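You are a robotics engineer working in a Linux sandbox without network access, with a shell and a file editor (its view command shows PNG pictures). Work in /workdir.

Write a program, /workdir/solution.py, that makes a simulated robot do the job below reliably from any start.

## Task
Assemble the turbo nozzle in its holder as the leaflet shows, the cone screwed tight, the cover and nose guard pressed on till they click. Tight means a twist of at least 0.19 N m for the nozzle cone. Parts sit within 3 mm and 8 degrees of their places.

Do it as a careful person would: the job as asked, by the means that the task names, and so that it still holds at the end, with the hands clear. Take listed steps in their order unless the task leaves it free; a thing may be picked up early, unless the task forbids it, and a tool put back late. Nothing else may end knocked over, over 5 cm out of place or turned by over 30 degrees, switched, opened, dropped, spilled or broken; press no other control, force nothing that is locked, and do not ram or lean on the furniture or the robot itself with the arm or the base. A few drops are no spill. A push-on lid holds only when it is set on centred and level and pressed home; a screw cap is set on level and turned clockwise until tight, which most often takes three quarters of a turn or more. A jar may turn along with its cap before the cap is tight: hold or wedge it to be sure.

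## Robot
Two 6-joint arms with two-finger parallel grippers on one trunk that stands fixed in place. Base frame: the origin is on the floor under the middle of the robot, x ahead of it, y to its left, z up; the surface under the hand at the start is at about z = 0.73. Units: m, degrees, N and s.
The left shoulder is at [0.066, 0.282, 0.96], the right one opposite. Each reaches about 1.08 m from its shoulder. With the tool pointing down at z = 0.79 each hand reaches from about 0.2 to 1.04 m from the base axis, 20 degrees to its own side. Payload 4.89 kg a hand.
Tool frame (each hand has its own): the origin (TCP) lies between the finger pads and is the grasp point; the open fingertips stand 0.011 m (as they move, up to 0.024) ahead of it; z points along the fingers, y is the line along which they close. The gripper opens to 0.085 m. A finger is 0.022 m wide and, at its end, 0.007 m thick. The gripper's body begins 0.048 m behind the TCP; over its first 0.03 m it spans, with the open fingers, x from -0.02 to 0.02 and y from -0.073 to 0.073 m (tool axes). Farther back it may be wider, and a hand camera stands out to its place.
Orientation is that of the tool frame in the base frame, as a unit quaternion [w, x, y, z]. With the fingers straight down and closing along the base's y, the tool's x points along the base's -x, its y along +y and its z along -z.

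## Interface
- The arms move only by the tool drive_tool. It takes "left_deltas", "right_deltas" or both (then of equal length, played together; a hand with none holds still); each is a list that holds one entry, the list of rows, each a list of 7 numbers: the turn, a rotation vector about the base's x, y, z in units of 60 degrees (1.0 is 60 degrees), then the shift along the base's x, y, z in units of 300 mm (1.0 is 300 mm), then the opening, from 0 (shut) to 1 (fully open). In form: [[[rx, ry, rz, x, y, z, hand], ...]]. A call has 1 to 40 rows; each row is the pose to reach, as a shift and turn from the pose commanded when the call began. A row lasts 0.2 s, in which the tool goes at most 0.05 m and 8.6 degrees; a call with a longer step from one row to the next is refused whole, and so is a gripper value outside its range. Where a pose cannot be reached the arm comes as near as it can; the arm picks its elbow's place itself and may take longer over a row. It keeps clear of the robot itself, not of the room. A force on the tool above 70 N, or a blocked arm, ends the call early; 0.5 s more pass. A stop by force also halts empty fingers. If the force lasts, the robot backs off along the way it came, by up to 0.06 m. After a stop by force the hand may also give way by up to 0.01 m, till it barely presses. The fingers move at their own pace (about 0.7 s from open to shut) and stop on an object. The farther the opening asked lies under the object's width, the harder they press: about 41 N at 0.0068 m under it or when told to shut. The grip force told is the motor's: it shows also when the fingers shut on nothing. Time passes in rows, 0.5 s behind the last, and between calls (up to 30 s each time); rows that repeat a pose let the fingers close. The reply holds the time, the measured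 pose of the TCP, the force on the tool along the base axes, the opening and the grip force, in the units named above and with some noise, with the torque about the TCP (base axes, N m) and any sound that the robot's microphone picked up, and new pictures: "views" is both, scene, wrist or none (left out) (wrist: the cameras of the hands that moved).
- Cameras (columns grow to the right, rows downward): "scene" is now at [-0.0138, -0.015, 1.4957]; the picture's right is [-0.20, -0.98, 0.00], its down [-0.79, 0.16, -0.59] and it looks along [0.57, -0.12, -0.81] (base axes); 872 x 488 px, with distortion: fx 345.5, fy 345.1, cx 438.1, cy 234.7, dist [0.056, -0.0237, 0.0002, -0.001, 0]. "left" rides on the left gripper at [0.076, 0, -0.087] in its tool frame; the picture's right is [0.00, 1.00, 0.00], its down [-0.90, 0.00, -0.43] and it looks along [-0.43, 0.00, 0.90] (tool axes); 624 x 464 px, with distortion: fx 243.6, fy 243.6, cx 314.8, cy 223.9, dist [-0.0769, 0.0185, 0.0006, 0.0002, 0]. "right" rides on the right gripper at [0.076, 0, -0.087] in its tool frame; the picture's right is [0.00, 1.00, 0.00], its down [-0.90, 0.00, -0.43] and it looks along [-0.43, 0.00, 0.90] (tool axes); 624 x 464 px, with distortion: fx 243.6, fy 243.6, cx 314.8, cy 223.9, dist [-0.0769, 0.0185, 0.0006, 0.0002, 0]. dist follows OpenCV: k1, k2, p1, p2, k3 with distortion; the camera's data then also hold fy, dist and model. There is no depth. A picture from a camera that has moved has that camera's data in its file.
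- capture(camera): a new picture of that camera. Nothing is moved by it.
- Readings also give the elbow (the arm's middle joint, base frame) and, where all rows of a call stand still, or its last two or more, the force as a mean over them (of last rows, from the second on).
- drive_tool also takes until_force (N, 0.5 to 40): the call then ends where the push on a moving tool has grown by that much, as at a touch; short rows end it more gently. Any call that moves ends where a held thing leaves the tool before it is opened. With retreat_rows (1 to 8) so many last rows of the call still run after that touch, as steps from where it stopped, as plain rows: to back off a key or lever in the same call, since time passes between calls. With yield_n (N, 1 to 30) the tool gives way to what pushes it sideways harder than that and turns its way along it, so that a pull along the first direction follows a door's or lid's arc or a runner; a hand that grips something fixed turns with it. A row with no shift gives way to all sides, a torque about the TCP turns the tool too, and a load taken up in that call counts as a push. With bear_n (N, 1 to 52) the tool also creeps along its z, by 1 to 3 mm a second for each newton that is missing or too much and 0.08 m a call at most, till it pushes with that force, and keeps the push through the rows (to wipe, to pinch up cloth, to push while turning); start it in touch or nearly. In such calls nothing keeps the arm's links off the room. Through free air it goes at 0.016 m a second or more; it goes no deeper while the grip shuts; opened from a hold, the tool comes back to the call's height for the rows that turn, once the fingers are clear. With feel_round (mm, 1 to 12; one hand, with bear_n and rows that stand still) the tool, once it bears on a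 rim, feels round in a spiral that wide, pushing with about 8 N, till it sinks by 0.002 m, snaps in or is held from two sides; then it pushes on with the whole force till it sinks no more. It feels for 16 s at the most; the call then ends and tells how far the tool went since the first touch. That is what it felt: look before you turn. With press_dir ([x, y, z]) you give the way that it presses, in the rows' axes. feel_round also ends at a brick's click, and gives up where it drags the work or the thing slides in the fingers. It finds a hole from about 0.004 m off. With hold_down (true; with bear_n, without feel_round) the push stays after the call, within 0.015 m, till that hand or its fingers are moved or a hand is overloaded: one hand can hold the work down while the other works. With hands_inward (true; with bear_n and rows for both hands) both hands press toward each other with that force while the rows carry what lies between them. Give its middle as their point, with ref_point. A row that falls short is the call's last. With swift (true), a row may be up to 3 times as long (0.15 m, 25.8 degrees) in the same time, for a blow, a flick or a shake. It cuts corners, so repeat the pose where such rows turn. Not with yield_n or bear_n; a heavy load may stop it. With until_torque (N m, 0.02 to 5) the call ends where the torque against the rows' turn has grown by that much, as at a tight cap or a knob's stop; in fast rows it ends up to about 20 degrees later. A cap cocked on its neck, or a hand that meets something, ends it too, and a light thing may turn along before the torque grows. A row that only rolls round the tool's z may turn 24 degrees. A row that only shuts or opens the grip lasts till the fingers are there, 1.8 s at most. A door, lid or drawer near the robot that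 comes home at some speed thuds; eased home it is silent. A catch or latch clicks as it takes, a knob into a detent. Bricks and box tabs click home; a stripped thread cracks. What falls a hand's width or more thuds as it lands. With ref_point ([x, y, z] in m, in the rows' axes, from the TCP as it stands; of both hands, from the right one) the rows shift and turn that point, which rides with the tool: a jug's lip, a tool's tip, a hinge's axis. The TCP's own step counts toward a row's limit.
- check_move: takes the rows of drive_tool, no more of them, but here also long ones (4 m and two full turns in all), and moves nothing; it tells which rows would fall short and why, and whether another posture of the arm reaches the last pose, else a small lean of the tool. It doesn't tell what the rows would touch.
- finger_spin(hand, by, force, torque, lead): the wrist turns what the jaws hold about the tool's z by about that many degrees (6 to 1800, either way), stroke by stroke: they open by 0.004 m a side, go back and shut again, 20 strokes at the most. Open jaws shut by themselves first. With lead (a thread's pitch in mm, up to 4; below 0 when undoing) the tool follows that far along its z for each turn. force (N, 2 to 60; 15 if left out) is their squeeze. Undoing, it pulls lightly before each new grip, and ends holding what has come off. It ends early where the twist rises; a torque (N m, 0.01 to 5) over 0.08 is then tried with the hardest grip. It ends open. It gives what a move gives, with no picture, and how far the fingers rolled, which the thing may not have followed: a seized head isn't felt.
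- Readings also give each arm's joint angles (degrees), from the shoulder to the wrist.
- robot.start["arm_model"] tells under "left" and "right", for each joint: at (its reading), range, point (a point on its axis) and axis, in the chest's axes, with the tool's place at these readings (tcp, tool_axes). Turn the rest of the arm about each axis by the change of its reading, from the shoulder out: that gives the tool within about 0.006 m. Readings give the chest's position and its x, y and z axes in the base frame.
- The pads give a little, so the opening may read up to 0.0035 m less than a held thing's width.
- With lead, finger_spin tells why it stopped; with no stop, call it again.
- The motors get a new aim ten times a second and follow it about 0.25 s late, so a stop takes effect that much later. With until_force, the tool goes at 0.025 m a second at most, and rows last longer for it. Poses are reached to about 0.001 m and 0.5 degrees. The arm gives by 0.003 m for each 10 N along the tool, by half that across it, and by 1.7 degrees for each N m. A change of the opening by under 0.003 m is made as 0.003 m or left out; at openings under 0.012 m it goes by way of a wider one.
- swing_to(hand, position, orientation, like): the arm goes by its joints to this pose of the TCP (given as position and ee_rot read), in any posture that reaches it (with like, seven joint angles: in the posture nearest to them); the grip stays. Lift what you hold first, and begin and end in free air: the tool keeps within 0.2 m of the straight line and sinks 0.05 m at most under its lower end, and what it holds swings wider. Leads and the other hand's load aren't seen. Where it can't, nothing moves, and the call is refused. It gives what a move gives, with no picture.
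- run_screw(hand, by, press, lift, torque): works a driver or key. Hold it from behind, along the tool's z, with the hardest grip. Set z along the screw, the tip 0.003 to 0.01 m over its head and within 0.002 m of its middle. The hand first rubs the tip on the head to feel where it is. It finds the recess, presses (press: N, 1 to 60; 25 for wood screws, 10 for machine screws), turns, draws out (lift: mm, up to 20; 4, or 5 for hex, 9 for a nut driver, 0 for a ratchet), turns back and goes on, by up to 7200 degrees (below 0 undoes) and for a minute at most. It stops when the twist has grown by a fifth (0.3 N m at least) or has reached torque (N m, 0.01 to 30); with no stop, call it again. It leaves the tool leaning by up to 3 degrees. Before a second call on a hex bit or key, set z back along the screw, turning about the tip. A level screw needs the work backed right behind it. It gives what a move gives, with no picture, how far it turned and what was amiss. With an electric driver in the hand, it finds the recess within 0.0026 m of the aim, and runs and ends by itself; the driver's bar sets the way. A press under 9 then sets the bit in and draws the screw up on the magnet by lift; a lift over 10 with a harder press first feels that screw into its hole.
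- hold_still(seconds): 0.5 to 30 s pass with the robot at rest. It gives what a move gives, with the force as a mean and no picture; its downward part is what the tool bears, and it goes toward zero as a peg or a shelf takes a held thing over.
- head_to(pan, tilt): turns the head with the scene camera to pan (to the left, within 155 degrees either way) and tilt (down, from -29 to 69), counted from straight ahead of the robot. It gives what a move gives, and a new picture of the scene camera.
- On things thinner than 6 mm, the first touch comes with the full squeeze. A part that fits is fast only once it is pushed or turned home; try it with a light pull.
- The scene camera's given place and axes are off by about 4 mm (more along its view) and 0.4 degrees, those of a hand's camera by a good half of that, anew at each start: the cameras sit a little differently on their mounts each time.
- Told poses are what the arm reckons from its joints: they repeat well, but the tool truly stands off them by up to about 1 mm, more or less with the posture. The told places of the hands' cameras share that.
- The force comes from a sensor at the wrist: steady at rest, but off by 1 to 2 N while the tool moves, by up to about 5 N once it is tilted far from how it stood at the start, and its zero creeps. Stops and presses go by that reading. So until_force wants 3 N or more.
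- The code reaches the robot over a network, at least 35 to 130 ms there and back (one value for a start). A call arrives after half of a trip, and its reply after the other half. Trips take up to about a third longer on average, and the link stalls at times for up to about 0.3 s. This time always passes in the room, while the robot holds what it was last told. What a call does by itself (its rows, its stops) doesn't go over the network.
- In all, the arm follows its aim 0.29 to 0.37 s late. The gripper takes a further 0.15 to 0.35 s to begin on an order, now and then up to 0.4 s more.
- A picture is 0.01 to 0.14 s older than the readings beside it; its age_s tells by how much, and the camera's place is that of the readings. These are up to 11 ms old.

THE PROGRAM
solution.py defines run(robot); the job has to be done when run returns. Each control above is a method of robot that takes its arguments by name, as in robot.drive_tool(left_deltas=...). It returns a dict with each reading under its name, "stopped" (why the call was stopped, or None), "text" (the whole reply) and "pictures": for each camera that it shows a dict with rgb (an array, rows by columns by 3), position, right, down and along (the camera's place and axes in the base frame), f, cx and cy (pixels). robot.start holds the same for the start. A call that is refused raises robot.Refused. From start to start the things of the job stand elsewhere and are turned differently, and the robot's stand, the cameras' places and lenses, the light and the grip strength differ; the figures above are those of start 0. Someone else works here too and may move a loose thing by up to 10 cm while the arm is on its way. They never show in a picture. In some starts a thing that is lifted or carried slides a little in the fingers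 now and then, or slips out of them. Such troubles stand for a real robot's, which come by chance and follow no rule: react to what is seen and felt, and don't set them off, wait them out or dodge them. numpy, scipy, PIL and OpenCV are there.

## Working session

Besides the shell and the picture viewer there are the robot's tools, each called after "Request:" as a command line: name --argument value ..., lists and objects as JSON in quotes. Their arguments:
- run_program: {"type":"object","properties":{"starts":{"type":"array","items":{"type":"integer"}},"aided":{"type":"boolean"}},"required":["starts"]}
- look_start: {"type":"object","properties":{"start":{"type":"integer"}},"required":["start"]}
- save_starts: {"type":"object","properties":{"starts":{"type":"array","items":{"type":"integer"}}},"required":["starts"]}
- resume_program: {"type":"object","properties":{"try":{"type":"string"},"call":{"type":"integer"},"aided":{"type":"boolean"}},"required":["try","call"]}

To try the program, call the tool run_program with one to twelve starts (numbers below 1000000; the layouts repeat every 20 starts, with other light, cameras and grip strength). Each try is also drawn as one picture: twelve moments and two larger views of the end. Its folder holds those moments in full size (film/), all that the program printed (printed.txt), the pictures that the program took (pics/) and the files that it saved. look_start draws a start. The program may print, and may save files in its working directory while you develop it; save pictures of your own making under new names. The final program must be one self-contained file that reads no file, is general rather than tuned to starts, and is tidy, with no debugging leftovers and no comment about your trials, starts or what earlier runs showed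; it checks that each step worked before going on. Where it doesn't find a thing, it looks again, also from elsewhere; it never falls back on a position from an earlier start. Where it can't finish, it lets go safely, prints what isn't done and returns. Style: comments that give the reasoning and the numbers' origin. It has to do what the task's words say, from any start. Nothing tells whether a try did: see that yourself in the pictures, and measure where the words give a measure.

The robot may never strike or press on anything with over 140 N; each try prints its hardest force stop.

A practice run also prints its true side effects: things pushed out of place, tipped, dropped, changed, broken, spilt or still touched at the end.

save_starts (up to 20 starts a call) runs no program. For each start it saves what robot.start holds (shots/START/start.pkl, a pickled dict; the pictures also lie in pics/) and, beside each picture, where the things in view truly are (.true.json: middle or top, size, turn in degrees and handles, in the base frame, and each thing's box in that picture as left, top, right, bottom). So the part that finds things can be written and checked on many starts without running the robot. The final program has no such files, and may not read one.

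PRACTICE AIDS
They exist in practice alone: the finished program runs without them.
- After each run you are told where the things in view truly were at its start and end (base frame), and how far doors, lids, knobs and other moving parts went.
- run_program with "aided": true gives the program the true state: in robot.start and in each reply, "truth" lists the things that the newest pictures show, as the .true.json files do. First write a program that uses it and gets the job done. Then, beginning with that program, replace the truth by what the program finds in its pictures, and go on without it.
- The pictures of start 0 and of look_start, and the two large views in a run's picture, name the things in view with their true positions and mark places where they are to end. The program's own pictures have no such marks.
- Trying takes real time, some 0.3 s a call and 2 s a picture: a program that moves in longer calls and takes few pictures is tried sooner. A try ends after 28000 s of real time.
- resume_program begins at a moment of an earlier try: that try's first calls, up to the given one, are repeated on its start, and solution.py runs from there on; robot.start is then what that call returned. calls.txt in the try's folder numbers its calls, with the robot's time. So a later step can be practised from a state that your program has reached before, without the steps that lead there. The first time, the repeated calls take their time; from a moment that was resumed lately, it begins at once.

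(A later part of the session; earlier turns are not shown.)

```bash
cd /workdir && sed -n 1,480p solution.py
```

```text
"""Assembles the turbo nozzle in its holder: filter, swirl insert, rotor and seat are set in, the cone is screwed
tight, and the cover and the nose guard are pressed on till they click.

Every part is a turned shape, so one method finds them all: the outline and colour that a part would show in some
pose are compared with the pictures. The head finds the holder, and each hand calibrates its camera on the inlet body
in it. Then each part in turn is looked at closely, stood up if it lies, taken from above and lowered by feel.
After a step that has not worked, the hand is freed, the nozzle is looked at, and the job goes on from what is there.

Units are m, degrees, N and N m, in the base frame, unless a comment says otherwise.
"""
import collections
import copy
import itertools

import cv2
import numpy as np
from scipy.optimize import least_squares
from scipy.spatial import cKDTree
from scipy.spatial.transform import Rotation

MM = 0.001
UP = np.array([0.0, 0.0, 1.0])
BENCH = 0.73  # the bench top as the task gives it; each hand measures it again


class Mishap(Exception):
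    """A step did not work; the job looks at how things stand and tries again."""

    def __init__(self, what, in_the_way=()):
        super().__init__(what)
        self.in_the_way = in_the_way  # the other parts that may be to blame


# ---------------------------------------------------------------- geometry

def turn(axis, degrees):
    return Rotation.from_rotvec(np.asarray(axis, float) * np.radians(degrees)).as_matrix()


def unit(v):
    return v / np.linalg.norm(v, axis=-1, keepdims=True)


def heading(degrees):
    return np.array([np.cos(np.radians(degrees)), np.sin(np.radians(degrees)), 0.0])


def bearing(v):
    return np.degrees(np.arctan2(v[1], v[0]))


def wrap(degrees):
    return (degrees + 180.0) % 360.0 - 180.0


def angle(a, b):
    return np.degrees(np.arccos(np.clip(unit(a) @ unit(b), -1.0, 1.0)))


def apart(a, b):
    """Distance as seen from above."""
    return np.linalg.norm((np.asarray(a) - b)[..., :2], axis=-1)


def ramp(x, low, high):
    return np.clip((x - low) / (high - low), 0.0, 1.0)


def circle(count):
    a = np.linspace(0, 2 * np.pi, count, endpoint=False)
    return np.c_[np.cos(a), np.sin(a), np.zeros(count)]


class Pose:
    """Where a turned part is: the middle of its foot, and its axis from foot to top."""

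    def __init__(self, foot, axis=UP):
        self.foot, self.axis = np.array(foot, float), np.array(axis, float)
        self.tilt = angle(self.axis, UP)
        across = unit(np.cross([0.0, 1.0, 0.0] if abs(axis[1]) < 0.9 else [1.0, 0.0, 0.0], axis))
        self.axes = np.c_[across, np.cross(axis, across), axis]

    def at(self, height):
        return self.foot + np.multiply.outer(height, self.axis)

    def moved(self, shift, rotation=np.eye(3), pivot=np.zeros(3)):
        return Pose(pivot + rotation @ (self.foot - pivot) + shift, rotation @ self.axis)


class Solid:
    """A turned shape. section: its (radius, height) corners in mm, anticlockwise;
    paint: (colour, from, to) bands in mm; rests: the tilts at which it can lie on the bench."""

    CELL = 0.1 * MM

    def __init__(self, section, paint, rests=(0,)):
        self.section, self.paint, self.rests = np.array(section, float) * MM, paint, rests
        self.radius, self.height = self.section.max(0)
        self.steps = np.roll(self.section, -1, 0) - self.section
        self.normals = unit(np.c_[self.steps[:, 1], -self.steps[:, 0]])
        self.filled = np.zeros((int(self.height / self.CELL) + 5, int(self.radius / self.CELL) + 5), np.uint8)
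        cv2.fillPoly(self.filled, [np.round(self.section / self.CELL + [0, 1]).astype(np.int32)], 1)

    def middle(self, pose):
        return pose.at(self.height / 2)

    def reversed(self, pose):
        return Pose(pose.at(self.height), -pose.axis)

    def lowest(self, pose):
        t = np.radians(pose.tilt)
        return pose.foot[2] + (self.section @ [-np.sin(t), np.cos(t)]).min()

    def resting(self, spot, tilt=0, towards=0):
        """The pose in which it rests on a spot, its middle right above it."""
        axis = turn(heading(towards + 90), tilt) @ UP
        pose = Pose(spot - axis * self.height / 2, axis)
        return pose.moved(UP * (spot[2] - self.lowest(pose)))

    def cloud(self, pose):
        """Points about 5 mm apart on its surface."""
        rings = [r * circle(int(2 * np.pi * r / (5 * MM)) + 1) + z * UP
                 for corner, step in zip(self.section, self.steps)
                 for r, z in np.linspace(corner, corner + step, int(np.linalg.norm(step) / (5 * MM)) + 1, False)]
        return pose.foot + np.vstack(rings) @ pose.axes.T

    def shows(self, points, outward, eye):
        """Which surface points (own axes) the solid does not screen from the eye."""
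        reach = np.arange(0.6 * MM, np.hypot(2 * self.radius, self.height), 0.7 * MM)
        ray = (points + 0.2 * MM * outward)[:, None] + unit(eye - points)[:, None] * reach[:, None]
        col = np.minimum(np.hypot(ray[..., 0], ray[..., 1]) / self.CELL + 0.5, self.filled.shape[1] - 1)
        row = np.clip(ray[..., 2] / self.CELL + 1.5, 0, self.filled.shape[0] - 1)
        return ~self.filled[row.astype(int), col.astype(int)].any(1)

    def edges(self, pose, eye, spacing):
        """Points and tangents of the rims and flanks that show as edges from the eye."""
        eye = (eye - pose.foot) @ pose.axes
        off, towards = np.hypot(eye[0], eye[1]), bearing(eye)
        points, tangents, outward = [], [], []
        for (r, z), step, before, after in zip(self.section, self.steps, np.roll(self.normals, 1, 0), self.normals):
            if r > 0 and before[0] * after[1] - before[1] * after[0] > 0:
                ring = circle(max(12, int(2 * np.pi * r / spacing)))
                facing = [n[0] * (ring @ eye - r) + n[1] * (eye[2] - z) > 0 for n in (before, after)]
                sharp = before @ after < 0.5  # a blunt corner shows only against what lies behind it
                ring = ring[(facing[0] | facing[1]) if sharp else (facing[0] ^ facing[1])]
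                mid = unit(before + after)
                points.append(r * ring + z * UP)
                tangents.append(np.cross(UP, ring))
                outward.append(mid[0] * ring + mid[1] * UP)
            grazing = after[0] * r + after[1] * (z - eye[2])
            if r > 0 and after[0] > 0.1 and abs(grazing) < after[0] * off:
                count = max(1, int(np.linalg.norm(step) / spacing))
                along = (np.arange(count)[:, None] + 0.5) / count
                for side in (-1, 1):
                    spoke = np.array([heading(towards + side * np.degrees(np.arccos(grazing / (after[0] * off)))), UP])
                    points.append(([r, z] + along * step) @ spoke)
                    tangents.append(np.tile(unit(step @ spoke), (count, 1)))
                    outward.append(np.tile(after @ spoke, (count, 1)))
        points, tangents, outward = map(np.vstack, (points, tangents, outward))
        seen = self.shows(points, outward, eye)
        return pose.foot + points[seen] @ pose.axes.T, tangents[seen] @ pose.axes.T

    def patches(self, pose, eye):
        """For each band of paint: its colour, points on it that the eye sees, and how large each looks."""
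        eye = (eye - pose.foot) @ pose.axes
        ring, share = circle(12), np.array([0.15, 0.5, 0.85])[:, None, None]
        r, z = (self.section + share * self.steps).reshape(-1, 2).T[:, :, None, None]
        sideways, upward = np.tile(self.normals, (3, 1)).T[:, :, None, None]
        points, outward = r * ring + z * UP, sideways * ring + upward * UP
        area = np.tile(np.linalg.norm(self.steps, axis=1), 3)[:, None] * r[..., 0]
        size = area * (outward * unit(eye - points)).sum(-1)
        points, outward, size = points[size > 0], outward[size > 0], size[size > 0]
        seen = self.shows(points, outward, eye)
        for colour, low, high in self.paint:
            band = seen & (points[:, 2] >= low * MM) & (points[:, 2] <= high * MM)
            if band.any():
                yield colour, pose.foot + points[band] @ pose.axes.T, size[band]


# ---------------------------------------------------------------- the parts

class Part(Solid):
    """A part of the kit. All in mm, measured with the hand cameras and by touch:
    width: across it where the jaws take it upright; bite: how far under its top the fingertips go then;
    waist: the height on it at which it is taken to be turned over;
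    entry, home: the height of its foot over the bench where it first can meet the nozzle, and when seated;
    rim: how much higher than it should it stands, at the least, where it has missed its place;
    sure: the likeness from which a close look counts as having seen it, about half its likeness in plain view;
    squashed: the width that a soft part gives to in the jaws;
    ends: "same" where either may be up, "alike" where they differ too little for the pictures to show it."""

    def __init__(self, name, fixing, width, bite, waist, entry, home, rim=4, sure=0.3, squashed=np.inf, ends=None,
                 **shape):
        super().__init__(**shape)
        self.name, self.fixing, self.sure, self.ends = name, fixing, sure, ends
        self.width, self.bite, self.waist, self.entry, self.home, self.rim, self.squashed = (
            np.array([width, bite, waist, entry, home, rim, squashed]) * MM)


# Only what stands clear of the holder: the flange, the thread and the recess in it.
BODY = Part("inlet body", None, width=42, bite=0, waist=0, entry=24.8, home=24.8, sure=0.45,
            section=[(0, 0), (16, 0), (21, 4), (16.2, 4), (16.2, 13), (15.5, 14), (13.5, 14), (13.5, 10), (0, 10)],
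            paint=[("yellow", 0, 14)])

# In the leaflet's order.
PARTS = [
    Part("gauze filter", "drop", width=14, bite=7, waist=12, entry=38, home=22, rim=12, ends="same",
         rests=(0, 90), section=[(0, 0), (6.9, 0), (6.9, 3.6), (6.9, 20.4), (6.9, 24), (0, 24)],
         paint=[("blue", 0, 3.6), ("blue", 20.4, 24)]),
    Part("swirl insert", "drop", width=26, bite=11, waist=9, entry=46, home=34, rim=4.8, sure=0.4, rests=(0, 90, 180),
         section=[(7.5, 0), (12.85, 0), (12.85, 16), (11.7, 16.5), (11.7, 22), (6.3, 22), (6.3, 16), (0, 16),
                  (0, 14), (7.5, 14)], paint=[("yellow", 0, 22)]),
    Part("rotor", "drop", width=16, bite=20, waist=17, entry=56, home=51, rim=5, sure=0.27, rests=(0, 90, 180),
         section=[(0, 0), (6, 0), (6, 8.2), (7.8, 8.2), (7.8, 28.3), (3.55, 28.3), (3.55, 35.8), (0, 35.8)],
         paint=[("green", 8.2, 28.3)]),
    Part("ceramic seat", "drop", width=16, bite=6.5, waist=4, entry=87, home=81, rim=6, sure=0.25, ends="same",
         rests=(0, 90), section=[(3.7, 0), (7.9, 0), (7.9, 7.8), (3.7, 7.8)], paint=[("white", 0, 7.8)]),
    Part("nozzle cone", "screw", width=42, bite=52, waist=15, entry=89, home=29.5, sure=0.18, rests=(0, 102, 180),
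         section=[(16.5, 0), (20.9, 0), (20.9, 27.7), (12.9, 58), (12.9, 66), (2.5, 66), (2.5, 62), (8.5, 62),
                  (16.5, 30)], paint=[("steel", 0, 66)]),
    Part("nozzle cover", "snap", width=18, bite=6, waist=12, entry=96, home=41.3, rim=8, squashed=18,
         section=[(21.5, 0), (24.6, 0), (24.6, 18.3), (16.6, 49), (16.6, 57), (9.6, 57), (9.6, 64), (5, 64),
                  (5, 56), (13, 56), (21.5, 20)], paint=[("red", 0, 64)], rests=(0, 102, 180)),
    Part("nose guard", "snap", width=30, bite=9, waist=6, entry=106, home=99.1, rim=5.7, ends="alike", rests=(0, 90),
         section=[(10.6, 0), (14.9, 0), (14.9, 11.6), (10.6, 11.6)], paint=[("black", 0, 11.6)]),
]


# ---------------------------------------------------------------- seeing

def blur(image, sigma):
    return cv2.GaussianBlur(image, (0, 0), sigma)


def camera_axes(picture):
    return Rotation.from_matrix(np.c_[picture["right"], picture["down"], picture["along"]]).as_matrix()


class View:
    """A picture with the place of its camera, and the maps of colour and of edges drawn from it."""

    def __init__(self, picture, eye, axes, free_rows=None):
        self.lens, self.eye, self.axes = picture, np.array(eye, float), axes
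        rgb = picture["rgb"].astype(np.float32)
        self.free_rows = free_rows or len(rgb)
        self.floor = 0.0  # what lies lower than this is taken to be hidden
        # Brightness, red against green, and yellow against blue: an edge may show in any of them.
        opponents = np.array([[0.33, 0.5, 0.4], [0.34, -0.5, 0.4], [0.33, 0.0, -0.8]], np.float32)
        self.shades = blur(rgb @ opponents, 0.6)

        # In logarithms, a shadow or a dim camera changes neither a hue nor a contrast.
        logs = np.log(blur(rgb, 0.7) + 10)
        slope = [cv2.Sobel(logs @ opponents, cv2.CV_32F, dx, 1 - dx, scale=1 / 8) for dx in (1, 0)]
        doubled = ((slope[0] + 1j * slope[1]) ** 2).sum(2)  # doubling the angle drops an edge's sign
        doubled /= abs(doubled) + 0.02 ** 2  # 2 % a pixel is about the limit of the bench's own mottling
        self.grain = blur(np.dstack([doubled.real, doubled.imag]), 0.8)

        # Most of any picture is the grey bench, so its median gives the colour cast.
        red, blue = (c - np.median(c) for c in (logs[..., 0] - logs[..., 1], logs[..., 2] - logs[..., 1]))
        grey = cv2.cvtColor(np.ascontiguousarray(picture["rgb"]), cv2.COLOR_RGB2GRAY)
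        light = np.log((blur(grey.astype(np.float32), 0.7) + 10) / (cv2.medianBlur(grey, 91) + 10.0))
        plain = 1 - ramp(np.hypot(red, blue), 0.2, 0.35)
        # Each ramp ends at about the palest that the part's colour looks in a picture.
        self.colours = {
            "blue": ramp(blue - red, 0.25, 0.5),
            "green": ramp(-np.maximum(red, blue), 0.08, 0.22),
            "red": ramp(red + blue, 0.4, 0.7),
            "yellow": ramp(-blue, 0.4, 0.8),
            "white": plain * ramp(light, 0.08, 0.3),
            "black": plain * ramp(-light, 0.4, 0.9),
            "steel": plain * ramp(blur(abs(doubled), 1.5), 0.25, 0.55),  # it has the bench's colour, but is busy
        }
        self.paper = logs[..., 2]  # in the blue channel, yellow tape is not bright

    def nudged(self, error):
        """The same picture, its camera shifted (m) and turned (rad) in its own axes."""
        view = copy.copy(self)
        view.eye = self.eye + self.axes @ error[:3]
        view.axes = self.axes @ Rotation.from_rotvec(error[3:]).as_matrix()
        return view

    def project(self, points):
        """The pixel columns and rows of points."""
        local = (points - self.eye) @ self.axes
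        depth = np.maximum(local[..., 2], MM)
        x, y, lens = local[..., 0] / depth, local[..., 1] / depth, self.lens
        k1, k2, p1, p2, k3 = lens["dist"]
        r2 = np.minimum(x * x + y * y, 3.5)  # beyond the picture's corners the polynomial folds back
        gain = 1 + r2 * (k1 + r2 * (k2 + r2 * k3))
        return np.stack([lens["f"] * (x * gain + 2 * p1 * x * y + p2 * (r2 + 2 * x * x)) + lens["cx"],
                         lens["fy"] * (y * gain + p1 * (r2 + 2 * y * y) + 2 * p2 * x * y) + lens["cy"]], -1)

    def covers(self, points):
        """Which points lie within the picture, clear of its border and of the fingers."""
        column, row = np.moveaxis(self.project(points), -1, 0)
        return (column > 8) & (column < self.grain.shape[1] - 8) & (row > 8) & (row < self.free_rows)

    def pixel(self, point):
        """The length that one pixel covers at a point."""
        return np.linalg.norm(point - self.eye) / self.lens["f"]

    @staticmethod
    def read(image, pixels, how=cv2.INTER_LINEAR):
        if not pixels.size:
            return np.zeros(pixels.shape[:-1] + image.shape[2:])
        return cv2.remap(image.astype(np.float32, copy=False), pixels.astype(np.float32), None, how)

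    def outline(self, solid, pose):
        """The edges that a solid should show: points in space, their pixels, and the normals there."""
        points, tangents = solid.edges(pose, self.eye, 2 * self.pixel(pose.foot))
        points, tangents = points[points[:, 2] > self.floor], tangents[points[:, 2] > self.floor]
        pixels = self.project(points)
        along = unit(self.project(points + 0.1 * MM * tangents) - pixels)
        return points, pixels, np.c_[-along[:, 1], along[:, 0]]

    def likeness(self, solid, pose, shifts=np.zeros((1, 3))):
        """From 0 to 1, for each small shift of a pose: how much the picture looks like the solid there."""
        middle = solid.middle(pose)
        slide = (self.project(middle + shifts) - self.project(middle))[:, None]
        _, pixels, normals = self.outline(solid, pose)
        if len(pixels) < 8:
            return np.zeros(len(shifts))
        doubled = np.c_[normals[:, 0] ** 2 - normals[:, 1] ** 2, 2 * normals.prod(1)].astype(np.float32)
        aligned = np.einsum("spk,pk->sp", self.read(self.grain, pixels + slide), doubled)
        # The outline must be there on all four sides; a line or a corner of something else is on one or two.
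        sides = np.maximum(unit(pixels - pixels.mean(0) + 1e-6) @ circle(4)[:, :2].T, 0) ** 2
        edges = np.maximum(aligned @ (sides / (sides.sum(0) + 1e-6)), 0).prod(1) ** 0.25
        paint, area = 0.0, 1e-12
        for colour, points, size in solid.patches(pose, self.eye):
            size = size * (points[:, 2] > self.floor)
            paint = paint + self.read(self.colours[colour], self.project(points) + slide) @ size
            area += size.sum()
        # And its colour must end at the outline.
        outward = circle(16)[:, :2]
        around = pixels[(pixels @ outward.T).argmax(0)] + 5 * outward
        spill = self.read(self.colours[solid.paint[0][0]], around + slide).mean(1)
        return edges * np.sqrt(paint / area) * (1 - 0.5 * spill)

    def blank(self, points):
        """Takes what is already known out of the colour maps, so that it passes for nothing else."""
        if self.covers(points).any():
            hull = cv2.convexHull(self.project(points).astype(np.int32))
            for image in self.colours.values():
                cv2.fillPoly(image, [hull], 0)
                cv2.polylines(image, [hull], True, 0, 5)

    def nearest_edges(self, solid, pose, reach):
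        """Points of a solid's outline, the edge pixel within reach of each, its normal and its weight."""
        points, pixels, normals = self.outline(solid, pose)
        offsets = np.arange(-reach - 1, reach + 1.01, 0.25)
        strips = self.read(self.shades, pixels[:, None] + normals[:, None] * offsets[:, None], cv2.INTER_CUBIC)
        steep = np.linalg.norm(strips[:, 4:] - strips[:, :-4], axis=2)
        left, here, right, offsets = steep[:, :-2], steep[:, 1:-1], steep[:, 2:], offsets[3:-3]
        merit = np.sqrt(here) * ((here >= left) & (here > right)) * np.exp(-0.5 * (offsets / reach) ** 2)
        best = np.arange(len(points)), merit.argmax(1)
        vertex = 0.5 * (left - right)[best] / np.minimum((left - 2 * here + right)[best], -1e-6)
        found = pixels + normals * (offsets[best[1]] + 0.25 * np.clip(vertex, -1, 1))[:, None]
        return points, found, normals, np.minimum(here[best] / 15, 1) * (merit[best] > 0)


def likeness_in(views, solid, pose):
    return np.mean([view.likeness(solid, pose) for view in views])


def best_first(scored):
    return sorted(scored, key=lambda each: -each[0])


def scan(solid, views, pose, spans, step):
    """The best likeness, over all views, among the shifts of a pose within the spans; and that pose."""
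    shifts = np.stack(np.meshgrid(*(np.arange(-n, n + 1) * step for n in spans // step)), -1).reshape(-1, 3)
    scores = np.mean([view.likeness(solid, pose, shifts) for view in views], 0)
    return scores.max(), pose.moved(shifts[scores.argmax()])


def match(solid, views, spot, reach, rise=0.0):
    """The likeness and the pose of the best way in which a solid could rest near a spot.
    With a rise, it may be propped up by something: at any tilt, and up to so high over the spot."""
    if rise:
        attitudes = [(tilt, towards) for tilt in range(0, 181, 20)
                     for towards in np.linspace(0, 360, 1 + int(17 * np.sin(np.radians(tilt))), endpoint=False)]
        rounds = (2.4, 0), (1.6, 7), (0.7, 3)
    else:
        step = 10 if solid.height > 0.03 else 18  # a longer thing needs finer steps for its ends to fit
        attitudes = [(tilt, towards) for tilt in solid.rests for towards in range(0, 360, step if tilt % 180 else 360)]
        rounds = (1.6, 0), (0.7, 0)
    poses = [solid.resting(spot + UP * rise / 2, *attitude) for attitude in attitudes]
    spans, pixel = np.array([reach, reach, rise / 2]), min(view.pixel(spot) for view in views)
    # Each round, of so many pixels and degrees a step, draws the six best anew in the perspective of where they are.
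    for pixels, wobble in rounds:
        if wobble:
            poses += [pose.moved(0, turn(pose.axes @ axis, wobble), solid.middle(pose))
                      for pose in poses for axis in circle(6)]
        best = best_first(scan(solid, views, pose, spans, pixels * pixel) for pose in poses)[:6]
        poses, spans = [pose for _, pose in best], np.minimum(spans, 2 * pixels * pixel)
    return best[0]


def search(solid, views, level, plausible):
    """What the views show that may be this solid, resting at the given level: (merit, pose), the best first.
    plausible weighs places from 0 to 1."""
    cell = 3 * MM
    grid = np.stack(np.meshgrid(np.arange(0.15, 1.1, cell), np.arange(-0.65, 0.65, cell), [level]), -1)[:, :, 0]
    raised = grid + UP * min(1.4 * solid.radius, solid.height)
    covered = np.array([view.covers(raised) for view in views])
    colour = np.array([view.read(view.colours[solid.paint[0][0]], view.project(raised)) for view in views])
    colour = (plausible(grid) * (colour * covered).sum(0) / (covered.sum(0) + 0.3)).astype(np.float32)
    size = 0.6 * solid.radius / cell
    blobs = blur(colour, size) - 0.7 * blur(colour, 2.5 * size)
    peaks = np.argwhere((blobs == cv2.dilate(blobs, np.ones((9, 9)))) & (blobs > max(0.02, 0.15 * blobs.max())))
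    found = []
    for row, column in sorted(peaks, key=lambda peak: -blobs[tuple(peak)])[:20]:
        seeing = [view for view, covers in zip(views, covered) if covers[row, column]]
        if seeing:
            score, pose = match(solid, seeing[:3], grid[row, column], max(solid.height / 2, solid.radius) + 3 * MM)
            found.append((score * plausible(solid.middle(pose)), pose))
    return best_first(found)


def refine(solid, pose, views, play, axes=np.eye(3), mount=False):
    """Fits a pose to the edges in the views. play: how far it may well shift (mm) and turn (degrees) along and
    about the given axes. With mount, the camera's error on the hand is fitted too. Gives pose and that error."""
    # The task gives the error of a hand camera as about 2 mm and 0.25 degrees.
    scale = np.r_[play, np.array([2, 2, 2, 0.3, 0.3, 0.3]) * mount] * np.tile(np.repeat([MM, np.pi / 180], 3), 2)
    free, pivot = np.flatnonzero(scale), solid.middle(pose)

    def unpack(x):
        full = np.zeros(12)
        full[free] = x * scale[free]
        return axes @ full[:3], Rotation.from_rotvec(axes @ full[3:6]).as_matrix(), full[6:]

    def misfit(x):
        shift, rotation, nudge = unpack(x)
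        gaps = [x]
        for view, (points, found, normals, weight) in zip(views, edges):
            drawn = view.nudged(nudge).project((points - pivot) @ rotation.T + pivot + shift)
            gap = ((drawn - found) * normals).sum(1)
            # Stray edges count less; and as neighbours err alike, a whole outline is worth some 40 points.
            gaps.append(gap / (1 + (4 * gap / reach) ** 2) ** 0.25 * weight * np.sqrt(40 / max(len(gap), 1)) / 0.5)
        return np.concatenate(gaps)

    x = np.zeros(len(free))
    # A camera that is yet to be calibrated is some pixels off, in another direction in each view.
    heads = np.array([match(solid, [view], pose.foot, 0.015)[1].foot - pose.foot if mount else np.zeros(3)
                      for view in views])
    for reach in (5, 4, 3, 2, 1.5):  # pixels: a wide search draws the outline in, a narrow one keeps off its neighbours
        shift, rotation, nudge = unpack(x)
        edges = []
        for view, start in zip(views, shift + heads):
            points, *rest = view.nudged(nudge).nearest_edges(solid, pose.moved(start, rotation, pivot), reach)
            edges.append(((points - pivot - start) @ rotation + pivot, *rest))
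        x, heads = least_squares(misfit, x).x, 0 * heads
    shift, rotation, nudge = unpack(x)
    return pose.moved(shift, rotation, pivot), nudge


def locate(part, views, spot, reach, rise=0.0, expected=UP):
    """Like match, but exact, and with a second thought about which end is which.
    Where the ends look alike, the axis is taken to point the expected way."""
    rough = match(part, views, spot, reach, rise)[1]
    lying = 0 < round(rough.tilt) < 180
    play = [2, 2, 2, 4, 4, 4] if rise else [3, 3, 1, 0, 0, 6 * lying]
    # The flutes of the lying cone pass for its flanks, which are faint; so fits also begin beside the rough place.
    asides = np.linspace(-0.4, 0.4, 5) * part.radius if lying and not rise else [0]
    found = []
    for end, aside in itertools.product((rough, part.reversed(rough)), asides):
        if rise or round(end.tilt) in part.rests:
            pose = refine(part, end.moved(aside * heading(bearing(rough.axis) + 90)), views, play)[0]
            found.append((likeness_in(views, part, pose), pose))
    # Upright, the insert fits its upturned outline almost as well; upturned, that fits better by 0.1.
    likeness, pose = max(found, key=lambda each: each[0] - 0.05 * each[1].tilt / 180)
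    return likeness, part.reversed(pose) if part.ends and pose.axis @ expected < 0 else pose


# ---------------------------------------------------------------- the hands

# The hand camera's place and axes in the tool frame, as the task gives them.
MOUNT_PLACE = np.array([0.0755, 0.0, -0.0875])
MOUNT_AXES = Rotation.from_euler("xyz", [-25.44, 0, 90], degrees=True).as_matrix()
FINGER_ROW = 240  # from this row down, a hand's picture may show its own fingers
```

```bash
cd /workdir && sed -n 480,920p solution.py
```

```text
FINGER_ROW = 240  # from this row down, a hand's picture may show its own fingers
FULL_OPEN = 0.085
PAD = 0.011  # half a finger's width
SLIDE = 0.025  # how far a carried part may slide down in the fingers; about the length of pad that holds it


def fingertip(opening):
    """How far the fingertips stand ahead of the TCP: the linkage draws them back as it opens."""
    return np.interp(opening, [0.025, 0.051, 0.07, FULL_OPEN], [0.024, 0.0209, 0.0165, 0.0108])


class Stance:
    """A pose of the tool. At yaw 0 and pitch 0 the fingers point down and the camera is on the robot's side.
    A positive pitch swings the fingers toward the camera's side, which puts the camera on top."""

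    def __init__(self, point, yaw, pitch=0.0):
        self.point, self.yaw, self.pitch = np.array(point, float), yaw, pitch
        self.axes = turn(UP, yaw) @ turn([0, 1, 0], pitch) @ np.diag([-1.0, 1.0, -1.0])

    def shifted(self, by):
        return Stance(self.point + by, self.yaw, self.pitch)

    def backed(self, by):
        return self.shifted(-by * self.axes[:, 2])

    def at_height(self, z):
        return self.shifted(UP * (z - self.point[2]))

    def turned(self, by):
        return Stance(self.point, self.yaw + by, self.pitch)

    def way_to(self, other):
        """How far it is to another stance, in m and in degrees."""
        degrees = np.hypot(other.yaw - self.yaw, other.pitch - self.pitch)
        return np.array([np.linalg.norm(other.point - self.point), degrees])

    def differs(self, other):
        return max(self.way_to(other) / [MM, 1]) > 1

    def toward(self, other, share):
        return Stance(self.point + share * (other.point - self.point), self.yaw + share * (other.yaw - self.yaw),
                      self.pitch + share * (other.pitch - self.pitch))

    def carries(self, held):
        """The pose in the base frame of what has the given pose in the tool frame."""
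        return held.moved(self.point, self.axes)

    def holds(self, pose):
        """The pose in the tool frame of what has the given pose in the base frame."""
        return pose.moved(-self.point, self.axes.T, self.point)


class Hand:
    def __init__(self, robot, side):
        self.robot, self.side = robot, side
        self.inward = 1 if side == "right" else -1
        self.shoulder = np.add(robot.start["arm_model"][side]["point"][0], robot.start["chest position"])
        self.read(robot.start)
        self.aim = Stance(self.point, wrap(bearing(self.axes[:, 1]) - 90))  # the pose last commanded
        self.asked = min(self.opening, FULL_OPEN)
        self.mount_error = np.zeros(6)
        self.nozzle = None  # where the nozzle's axis meets the bench, as this arm reckons it
        self.part = self.held = None  # the part in the fingers, and its pose in the tool frame
        self.width = 0.0  # how wide that part is between the pads when it is not squeezed

    def read(self, reply):
        self.reply = reply
        self.point, self.force, self.torque, rotation, self.opening, self.squeeze = (
            np.array(reply[f"{self.side}_{name}"])
            for name in ("position", "force", "torque", "ee_rot", "opening", "grasp_force"))
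        self.axes = Rotation.from_quat(np.roll(rotation, -1)).as_matrix()
        self.clicked = "snap" in str(reply.get("heard"))

    def stance(self, yaw=None):
        """The measured stance; its yaw is counted on from the commanded one, or the one given."""
        yaw = self.aim.yaw if yaw is None else yaw
        return Stance(self.point, yaw + wrap(bearing(self.axes[:, 1]) - 90 - yaw),
                      np.degrees(np.arctan2(self.axes[2, 0], -self.axes[2, 2])))

    def view(self):
        """The picture that came with the last move."""
        picture = self.reply["pictures"][self.side]
        axes = camera_axes(picture)
        eye = self.point + axes @ MOUNT_AXES.T @ MOUNT_PLACE
        return View(picture, eye, axes, FINGER_ROW).nudged(self.mount_error)

    def move(self, goal=None, opening=None, step=0.045, degrees=8.0, look=False, settle=2, **stops):
        """Goes straight to a stance, in rows of the given size (the robot takes up to 0.05 m and 8.6 degrees).
        Tells whether a touch or a twist ended the move."""
        start, goal = self.aim, goal or self.aim
        if opening is not None:
            self.asked = float(np.clip(opening, 0.0, FULL_OPEN))
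        rows = max(start.way_to(goal) / [step, degrees])
        # Free moves begin and end softly, which takes half as many rows again; feeling moves keep their pace.
        shares = np.linspace(0, 1, int(rows * (1 if stops else 1.6)) + 2)[1:]
        shares = shares if stops else 0.5 - 0.5 * np.cos(np.pi * shares)
        path = [start.toward(goal, share) for share in shares] + [goal] * (0 if stops else settle)
        for first in range(0, len(path), 40):
            if self.drive(path[first:first + 40], look and (stops or first + 40 >= len(path)), stops):
                return True
        return False

    def drive(self, path, look, stops):
        """One call of drive_tool, whose rows count in 60 degrees and 0.3 m from the pose last commanded."""
        start, goal = self.aim, path[-1]
        rows = [[*Rotation.from_matrix(each.axes @ start.axes.T).as_rotvec(degrees=True) / 60,
                 *(each.point - start.point) / 0.3, self.asked / FULL_OPEN] for each in path]
        deltas = {f"{self.side}_deltas": [np.array(rows).tolist()]}
        self.read(self.robot.drive_tool(views="wrist" if look else "none", **deltas, **stops))
        stopped = "out of reach" if "out of reach" in self.reply["text"] else self.reply["stopped"]
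        if stopped or "bear_n" in stops:
            # The robot itself changed the commanded pose; go on from where the tool is.
            self.aim = self.stance((start.yaw + goal.yaw) / 2)
        elif np.linalg.norm(self.force) < 2.5 and len(path) > 4 and not stops:
            # In free air the tool scatters about the commanded pose, so the readings keep the reckoning of it true.
            self.aim = goal.shifted(0.3 * (self.point - goal.point))
        else:
            self.aim = goal
        parted = "left the tool" in (stopped or "")
        if self.part and (parted or self.squeeze < 5):
            raise Mishap("it slipped out of the fingers")
        if parted:  # the robot says so too where the fingertips only pressed on something
            return self.move(goal, look=look, **stops)
        if stopped and "asked" not in stopped:  # neither the force nor the twist that was asked: a blocked arm, say
            raise Mishap(f"the {self.side} arm was stopped: {stopped}")
        return bool(stopped)

    def feel(self, goal, force):
        """Goes slowly toward a stance. Tells whether something stopped the hand short of it."""
        for _ in range(12):
            before = self.point
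            self.move(goal, step=3 * MM, until_force=force)
            if np.linalg.norm(self.point - goal.point) < 1.7 * MM:
                return False
            # The sensor's error may end a move too, but not before the hand has gone a millimetre.
            if np.linalg.norm(self.point - before) < 0.6 * MM:
                break
        return True

    def shut_on(self, part, pose, width):
        """Shuts the fingers on a part that is so wide between them, and makes sure that they hold it."""
        held, least, self.width = self.stance().holds(pose), min(width, part.squashed), width
        self.move(opening=least - 0.009, settle=0)  # the jaws give their whole force from 0.0068 m under a width
        # The pads give by up to 3.5 mm, and a part that sits a little askew between them is wider.
        if self.squeeze < 10 or not least - 0.005 < self.opening < 1.07 * width + 0.003:
            raise Mishap("the fingers did not get hold of it")
        # The jaws centre it between them; across them it stays where it was seen.
        self.part, self.held = part, held.moved(-part.middle(held) * [0, 1, 0])

    def let_go(self, opening):
        self.part = self.held = None
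        self.move(opening=opening, settle=0)

    def load(self):
        """The pose of the held part."""
        return self.stance().carries(self.held)

    def wrist(self, stance):
        """The three housings of the wrist, or None if the stance is out of reach. Lengths from arm_model:
        0.242 m from the TCP to the wrist, 0.1 m between its axes, 0.134 m aside, 0.817 m of arm."""
        last = stance.point - 0.242 * stance.axes[:, 2]
        out = last - self.shoulder
        azimuth = bearing(out) - self.inward * np.degrees(np.arcsin(min(1.0, 0.134 / np.hypot(*out[:2]))))
        aside = heading(azimuth + 90)
        ahead = unit(np.cross(stance.axes[:, 2], aside))
        middle = last - 0.1 * ahead
        first = middle - 0.134 * self.inward * aside
        roll = max(abs(stance.yaw - azimuth), angle(ahead, -stance.axes[:, 0]))  # its joint ends at 175 degrees
        if 0.25 < np.linalg.norm(first - self.shoulder) < 0.805 and roll < 165:
            return np.array([first, middle, last])
        return None

    def in_reach(self, stance):
        """The stance, drawn toward the shoulder as far as it takes to be in reach."""
        way = unit((self.shoulder - stance.point) * [1, 1, 0])
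        for pull in np.arange(0, 0.25, 0.01):
            if self.wrist(stance.shifted((pull - 0.005) * way)) is not None:  # with 5 mm to spare
                return stance.shifted(pull * way)
        return stance

    def bubbles(self, stance, opening):
        """Spheres (x, y, z, radius) that enclose the hand and the wrist, or None if the stance is out of reach.
        Those under 0.014 m are the fingers. Sizes from the task and from pictures of the hand."""
        wrist = self.wrist(stance)
        if wrist is None:
            return None
        half, tip = opening / 2 / MM, fingertip(opening) / MM
        side = np.array([(x, half + 3.5, tip - 4, 4.5) for x in (-7, 0, 7)]
                        + [(-6, half + 4, tip - 13, 6), (6, half + 4, tip - 13, 6), (0, half + 7, tip - 26, 12),
                           (0, half + 17, -22, 16), (0, 52, -58, 21), (0, 20, -62, 22), (76, 10, -94, 20)])
        rest = [(-40, 0, -95, 20), (45, 0, -105, 18), (0, 0, -112, 40), (0, 0, -155, 42), (0, 0, -195, 45)]
        local = np.vstack([np.hstack([side, side * [1, -1, 1, 1]]).reshape(-1, 4), rest]) * MM
        hand = np.c_[stance.point + local[:, :3] @ stance.axes.T, local[:, 3]]
        forearm = wrist[0] - 0.035 * UP  # it comes from above, and its end stands 0.08 m beyond the wrist's axis
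        return np.vstack([hand, np.c_[[*wrist, forearm], np.full(4, 0.06)]])


# ---------------------------------------------------------------- the workplace

class Bench:
    """What is known to stand where, and how to get a hand past it."""

    MARGIN = 12 * MM  # kept to everything on the way: the errors of a far look, and the arm cutting corners
    PLATE = 4 * MM  # the holder, measured in the pictures, is so thick a plate of 100 by 70 mm with a boss of 60 mm

    def __init__(self, view, nozzle):
        self.nozzle = nozzle  # where the nozzle's axis meets the bench
        self.yaw, self.leaflet = self.find_leaflet(view, nozzle)
        self.back, self.left = heading(self.yaw), heading(self.yaw + 90)
        self.loose = {}  # part: the pose in which it was last seen
        self.fitted = []

    @staticmethod
    def find_leaflet(view, nozzle):
        """The bearing and distance of the leaflet's foot: the nearest long, straight step from bench to paper."""
        depths, yaws = np.arange(0.04, 0.35, 3 * MM), np.arange(-70, 71)
        across = np.arange(-0.17, 0.17, 5 * MM)
        rises = []
        for yaw in yaws:
            points = nozzle + heading(yaw) * depths[:, None, None] + heading(yaw + 90) * across[:, None]
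            strip = cv2.blur(view.read(view.paper, view.project(points)), (1, 3))
            rises.append(np.median(np.roll(strip, -2, 0) - np.roll(strip, 2, 0), axis=1)[2:-2])
        rises = np.array(rises, np.float32)
        lines = np.argwhere((rises == cv2.dilate(rises, np.ones((31, 9)))) & (rises >= 0.6 * rises.max()))
        yaw, depth = lines[lines[:, 1].argmin()]
        return float(yaws[yaw]), depths[2 + depth] - 8 * MM  # the paper's white begins a little above its foot

    def spot(self, back, left):
        return self.nozzle + back * self.back + left * self.left

    def trust(self, spots):
        """How far a likeness to a loose part counts at spots: not at all on the nozzle or behind the leaflet,
        and less at the holder's two bolt heads, which look much like the seat."""
        free = (apart(spots, self.nozzle) > 0.024) & ((spots - self.nozzle) @ self.back < self.leaflet)
        bolt = np.minimum(*(apart(spots, self.spot(0, left)) for left in (-0.042, 0.042))) < 0.008
        return free * np.where(bolt, 0.6, 1.0)

    def plausible(self, spots):
        """The same for a search, in which this job's parts are rather near the nozzle than far from it."""
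        return self.trust(spots) * (1 - ramp(apart(spots, self.nozzle), 0.27, 0.45))

    def add(self, part):
        self.fitted.append(part)
        self.loose.pop(part, None)

    def neighbours(self, part, pose):
        """The other loose parts that lie so near a part that they may hinder the fingers."""
        near = cKDTree(part.cloud(pose))
        return [other for other, place in self.loose.items()
                if other is not part and near.query(other.cloud(place))[0].min() < 0.025]

    def stack(self):
        """Points on the nozzle as far as it is built."""
        return np.vstack([part.cloud(Pose(self.nozzle + part.home * UP)) for part in [BODY] + self.fitted])

    def clutter(self, but=None, floor=0.0):
        """The points of everything on the bench that stand higher than the floor, but for one part."""
        plate = [self.spot(back, left) + self.PLATE * UP
                 for back in np.linspace(-0.035, 0.035, 19) for left in np.linspace(-0.05, 0.05, 26)]
        points = [plate, self.stack()]
        points += [self.nozzle + r * circle(40) + z * UP for r, z in ((0.03, 0.01), (0.03, 0.016), (0.024, 0.016))]
        points += [part.cloud(pose) for part, pose in self.loose.items() if part is not but]
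        points = np.vstack(points)
        return cKDTree(points[points[:, 2] > floor])

    def room(self, hand, stance, opening, clutter, load=None, landing=False):
        """The least gap between the hand, with its load, and anything else; -1 where the stance is out of reach.
        When landing, fingers and load may touch the bench top, and the rest may come near it, as it is well known."""
        bubbles = hand.bubbles(stance, opening)
        if bubbles is None:
            return -1.0
        if load is not None:
            load = stance.point + load @ stance.axes.T
            load = load if landing else np.vstack([load, load - (SLIDE - self.MARGIN) * UP])
            bubbles = np.vstack([bubbles, np.c_[load, np.zeros(len(load))]])
        centres, radii = bubbles[:, :3], bubbles[:, 3]
        back, left, up = ((centres - self.nozzle) @ np.c_[self.back, self.left, UP]).T
        # The leaflet leans back by 27 degrees, and the wall stands at least 0.19 m behind its foot.
        paper = np.minimum((self.leaflet - back) * 0.89 + up * 0.45, self.leaflet + 0.19 - back)
        # Farther to the side than this job's parts lie, the things of other jobs stand, up to 0.08 m tall.
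        ground = np.where(radii < 0.014, up, up - 0.08 * ramp(abs(left), 0.25, 0.37))
        if landing:
            ground = np.where(radii < 0.014, np.inf, ground + 6 * MM)
        return (np.minimum(np.minimum(paper, ground), clutter.query(centres)[0]) - radii).min()

    def route(self, hand, goal, opening):
        """Stances that lead to the goal: up, across with the fingers down, and down, no higher than needs be."""
        clutter = self.clutter(but=hand.part)
        load = hand.part.cloud(hand.held) if hand.part else None
        best = 0.0, None
        for level in min(hand.aim.point[2], goal.point[2]) + np.arange(0, 0.3, 0.01):
            first, last = (each.at_height(max(level, each.point[2])) for each in (hand.aim, goal))
            way = [*map(hand.in_reach, (first, Stance(first.point, first.yaw), Stance(last.point, last.yaw), last))]
            room = self.MARGIN
            for a, b in zip(way, way[1:]):
                for share in np.linspace(0, 1, 2 + int(sum(a.way_to(b) / [0.015, 10]))):
                    if room > best[0]:
                        room = min(room, self.room(hand, a.toward(b, share), opening, clutter, load))
            if room > best[0]:
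                best = room, way + [goal]
            if room >= self.MARGIN:
                break
        if best[1] is None:
            raise Mishap(f"there is no clear way for the {hand.side} hand")
        return best[1]

    def travel(self, hand, goal, opening=None, look=False):
        """Takes a hand to a stance. The fingers go to the new opening once they are up."""
        width = hand.opening if opening is None else max(opening, hand.opening)
        # Parts are round and the bench's edge is near, so they are carried gently: 0.075 m a second.
        step = 0.015 if hand.part else 0.045
        *way, goal = self.route(hand, goal, width)
        for i, stance in enumerate(way):
            if hand.aim.differs(stance) and stance.differs(goal):
                hand.move(stance, opening if i else None, step, settle=0)
        hand.move(goal, opening, step, look=look)

    def perch(self, hand, stance, opening):
        """The stance, raised as far as it takes to be clear of everything; None where it is out of reach."""
        clutter = self.clutter()
        for rise in np.arange(0, 0.15, 0.01):
            if self.room(hand, stance.shifted(rise * UP), opening, clutter) >= self.MARGIN:
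                return stance.shifted(rise * UP)
        return None


# ---------------------------------------------------------------- the job

PITCHES = -45, 62  # beyond these, the camera or the housing opposite it comes too near the bench
SLANTS = 0, -20, 20, -40, -45, -34, 57, 62, 51, 45  # pitches to take a part at for turning it, the handiest first
GAPE = 0.012  # how much wider than a part the fingers come down: six times the error of a close look
# How far above its seat a part rests till it is fastened: four turns of a 1.5 mm thread, or the bead of a snap.
TRAVEL = {"drop": 0.0, "screw": 6 * MM, "snap": 1.2 * MM}
SEATED = 2.5 * MM  # the task allows 3 mm
# Overviews as (back, left, up, yaw) from the nozzle. The first round sees the whole place from two sides;
# the others look from elsewhere and lower, behind the nozzle and out to the bench's edges.
OVERVIEWS = [[(0.04, 0, 0.27, 0), (-0.15, 0, 0.27, 0), (-0.04, 0.12, 0.27, 90), (-0.04, -0.12, 0.27, -90)],
             [(0.05, 0.13, 0.19, 40), (0.05, -0.13, 0.19, -40), (-0.12, -0.15, 0.19, -110), (-0.12, 0.15, 0.19, 110),
              (-0.22, 0, 0.19, 0)],
             [(0, 0.28, 0.25, 0), (-0.22, 0.2, 0.25, 0), (-0.22, -0.15, 0.25, 0), (0.04, 0, 0.17, 130),
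              (0.04, 0, 0.17, -130)]]


def from_above(part, pose, yaw):
    """The stance in which the fingers hold an upright part for fitting it."""
    return Stance(pose.at(part.height - part.bite), yaw).backed(fingertip(part.width))


def righting(held):
    """The pitch of the hand at which a held part is upright."""
    return np.degrees(np.arctan2(held.axis[0], -held.axis[2]))


def pad_offset(part, held, before, after):
    """The shift of the TCP from a part's waist, in tool axes, for turning it between two pitches of the hand.
    The pads are 22 mm wide, so beside a small part a corner of them meets the bench. They must clear it when they
    take the part and have half of its widest stretch between them; then they let it go from as low as they can."""
    tips = np.stack(np.meshgrid(np.arange(-15, 15, 0.5), [0], np.arange(-12, 12, 0.5)), -1).reshape(-1, 3) * MM
    widest = part.section[part.section[:, 0] == part.radius, 1]
    line = held.at(np.linspace(widest.min(), widest.max(), 30))
    share = ((abs(line[:, 0] - tips[:, :1]) < PAD) & (line[:, 2] < tips[:, 2:])).mean(1)
    corner = []
    for pitch in (before, after):
        stance = Stance(np.zeros(3), 0, pitch)
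        corner.append(tips @ stance.axes[2] - PAD * abs(stance.axes[2, 0]) - part.lowest(stance.carries(held)) - MM)
    cost = (corner[0] < 0) + np.maximum(0.5 - share, 0) + np.maximum(-corner[1], 0)
    cost += 0.05 * np.linalg.norm(tips - [0, 0, PAD], axis=1)
    return tips[cost.argmin()] - [0, 0, fingertip(2 * part.radius)]


class Job:
    def __init__(self, robot):
        self.robot = robot
        self.hands = [Hand(robot, side) for side in ("left", "right")]
        self.hand = None  # the one at work; the other is parked
        self.bench = None
        self.leads = {}  # part: poses in which it may be, the likeliest first
        self.tops = {}  # part with ends that look alike: the way its top pointed when it was put down
        self.tried = []  # the stances tried for taking a part or setting it down, since one was last put down

    # ------------------------------------------------------------ getting ready

    def park(self, hand):
        """Beside the work and above the leaflet, where the arm hides nothing from the head."""
        goal = Stance([0.38, -0.55 * hand.inward, BENCH + 0.32], 0)
        if hand is self.hand and self.bench:
            self.bench.travel(hand, goal)
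        else:
            hand.move(hand.aim.at_height(goal.point[2]), settle=0)
            hand.move(goal, settle=0)

    def use(self, hand):
        if self.hand not in (None, hand):
            self.park(self.hand)
        self.hand = hand

    def use_nearest(self, spot):
        """Changes hands only where the one at work would have to stretch; up to 0.8 m, all stances are in reach."""
        self.use(min(self.hands, key=lambda hand: (max(apart(hand.shoulder, spot), 0.8), hand is not self.hand)))

    def find_holder(self):
        """The head finds brass on a dark plate; a hand then makes sure of it, from above the leaflet's top."""
        for hand in self.hands:
            self.park(hand)
        for pan in (0, 35, -35):
            picture = self.robot.head_to(pan=pan, tilt=48)["pictures"]["scene"]
            scene = View(picture, picture["position"], camera_axes(picture))
            leads = []
            for merit, pose in search(BODY, [scene], BENCH + BODY.home, lambda spots: apart(spots, 0) < 0.9):
                plate = scene.project(pose.foot - 0.018 * UP + 0.03 * circle(24))
                leads.append((merit * scene.read(scene.colours["black"], plate[None]).mean(), pose))
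            for _, pose in best_first(leads)[:3]:
                self.use_nearest(pose.foot)
                stance = Stance(pose.foot - 0.08 * unit(pose.foot - self.hand.shoulder), 0).at_height(BENCH + 0.31)
                if self.hand.wrist(stance) is None:
                    continue
                self.hand.move(stance, 0.06, look=True)
                likeness, near = match(BODY, [self.hand.view()], pose.foot, 0.025)
                if likeness > BODY.sure:
                    self.bench = Bench(scene, pose.foot - BODY.home * UP)
                    self.bench.nozzle = near.foot - BODY.home * UP
                    return
        raise Mishap("the holder with the inlet body was not found")

    def calibrate(self, hand):
        """Looks at the body from several sides, which tells both where it is and how the camera sits on the hand.
        Tells whether that worked."""
        self.use(hand)
        bench, stances = self.bench, []
        body = Pose(bench.nozzle + BODY.home * UP)
        # Two views have it off the picture's middle, which shows the camera's roll; all have it clear of the fingers.
        for yaw, pitch, x, y in ((0, 0, 0, 0), (-90, 0, 0, 0), (-90, 28, 0, 0), (-50, 0, 0.035, 0.05),
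                                 (50, 0, 0.035, -0.05), (90, 28, 0, 0), (90, 0, 0, 0), (30, -20, 0, 0)):
            stance = Stance(body.at(BODY.height), bench.yaw / 2 + yaw, pitch)
            stances.append(stance.shifted(-stance.axes @ [x, y, 0.042]))
        views = self.look_from(stances, 0.06)
        if len(views) < 4:
            return False
        body, error = refine(BODY, body, views, [8, 8, 0.7, 0, 0, 0], mount=True)
        likeness = [view.nudged(error).likeness(BODY, body)[0] for view in views]
        if min(likeness) < BODY.sure:
```

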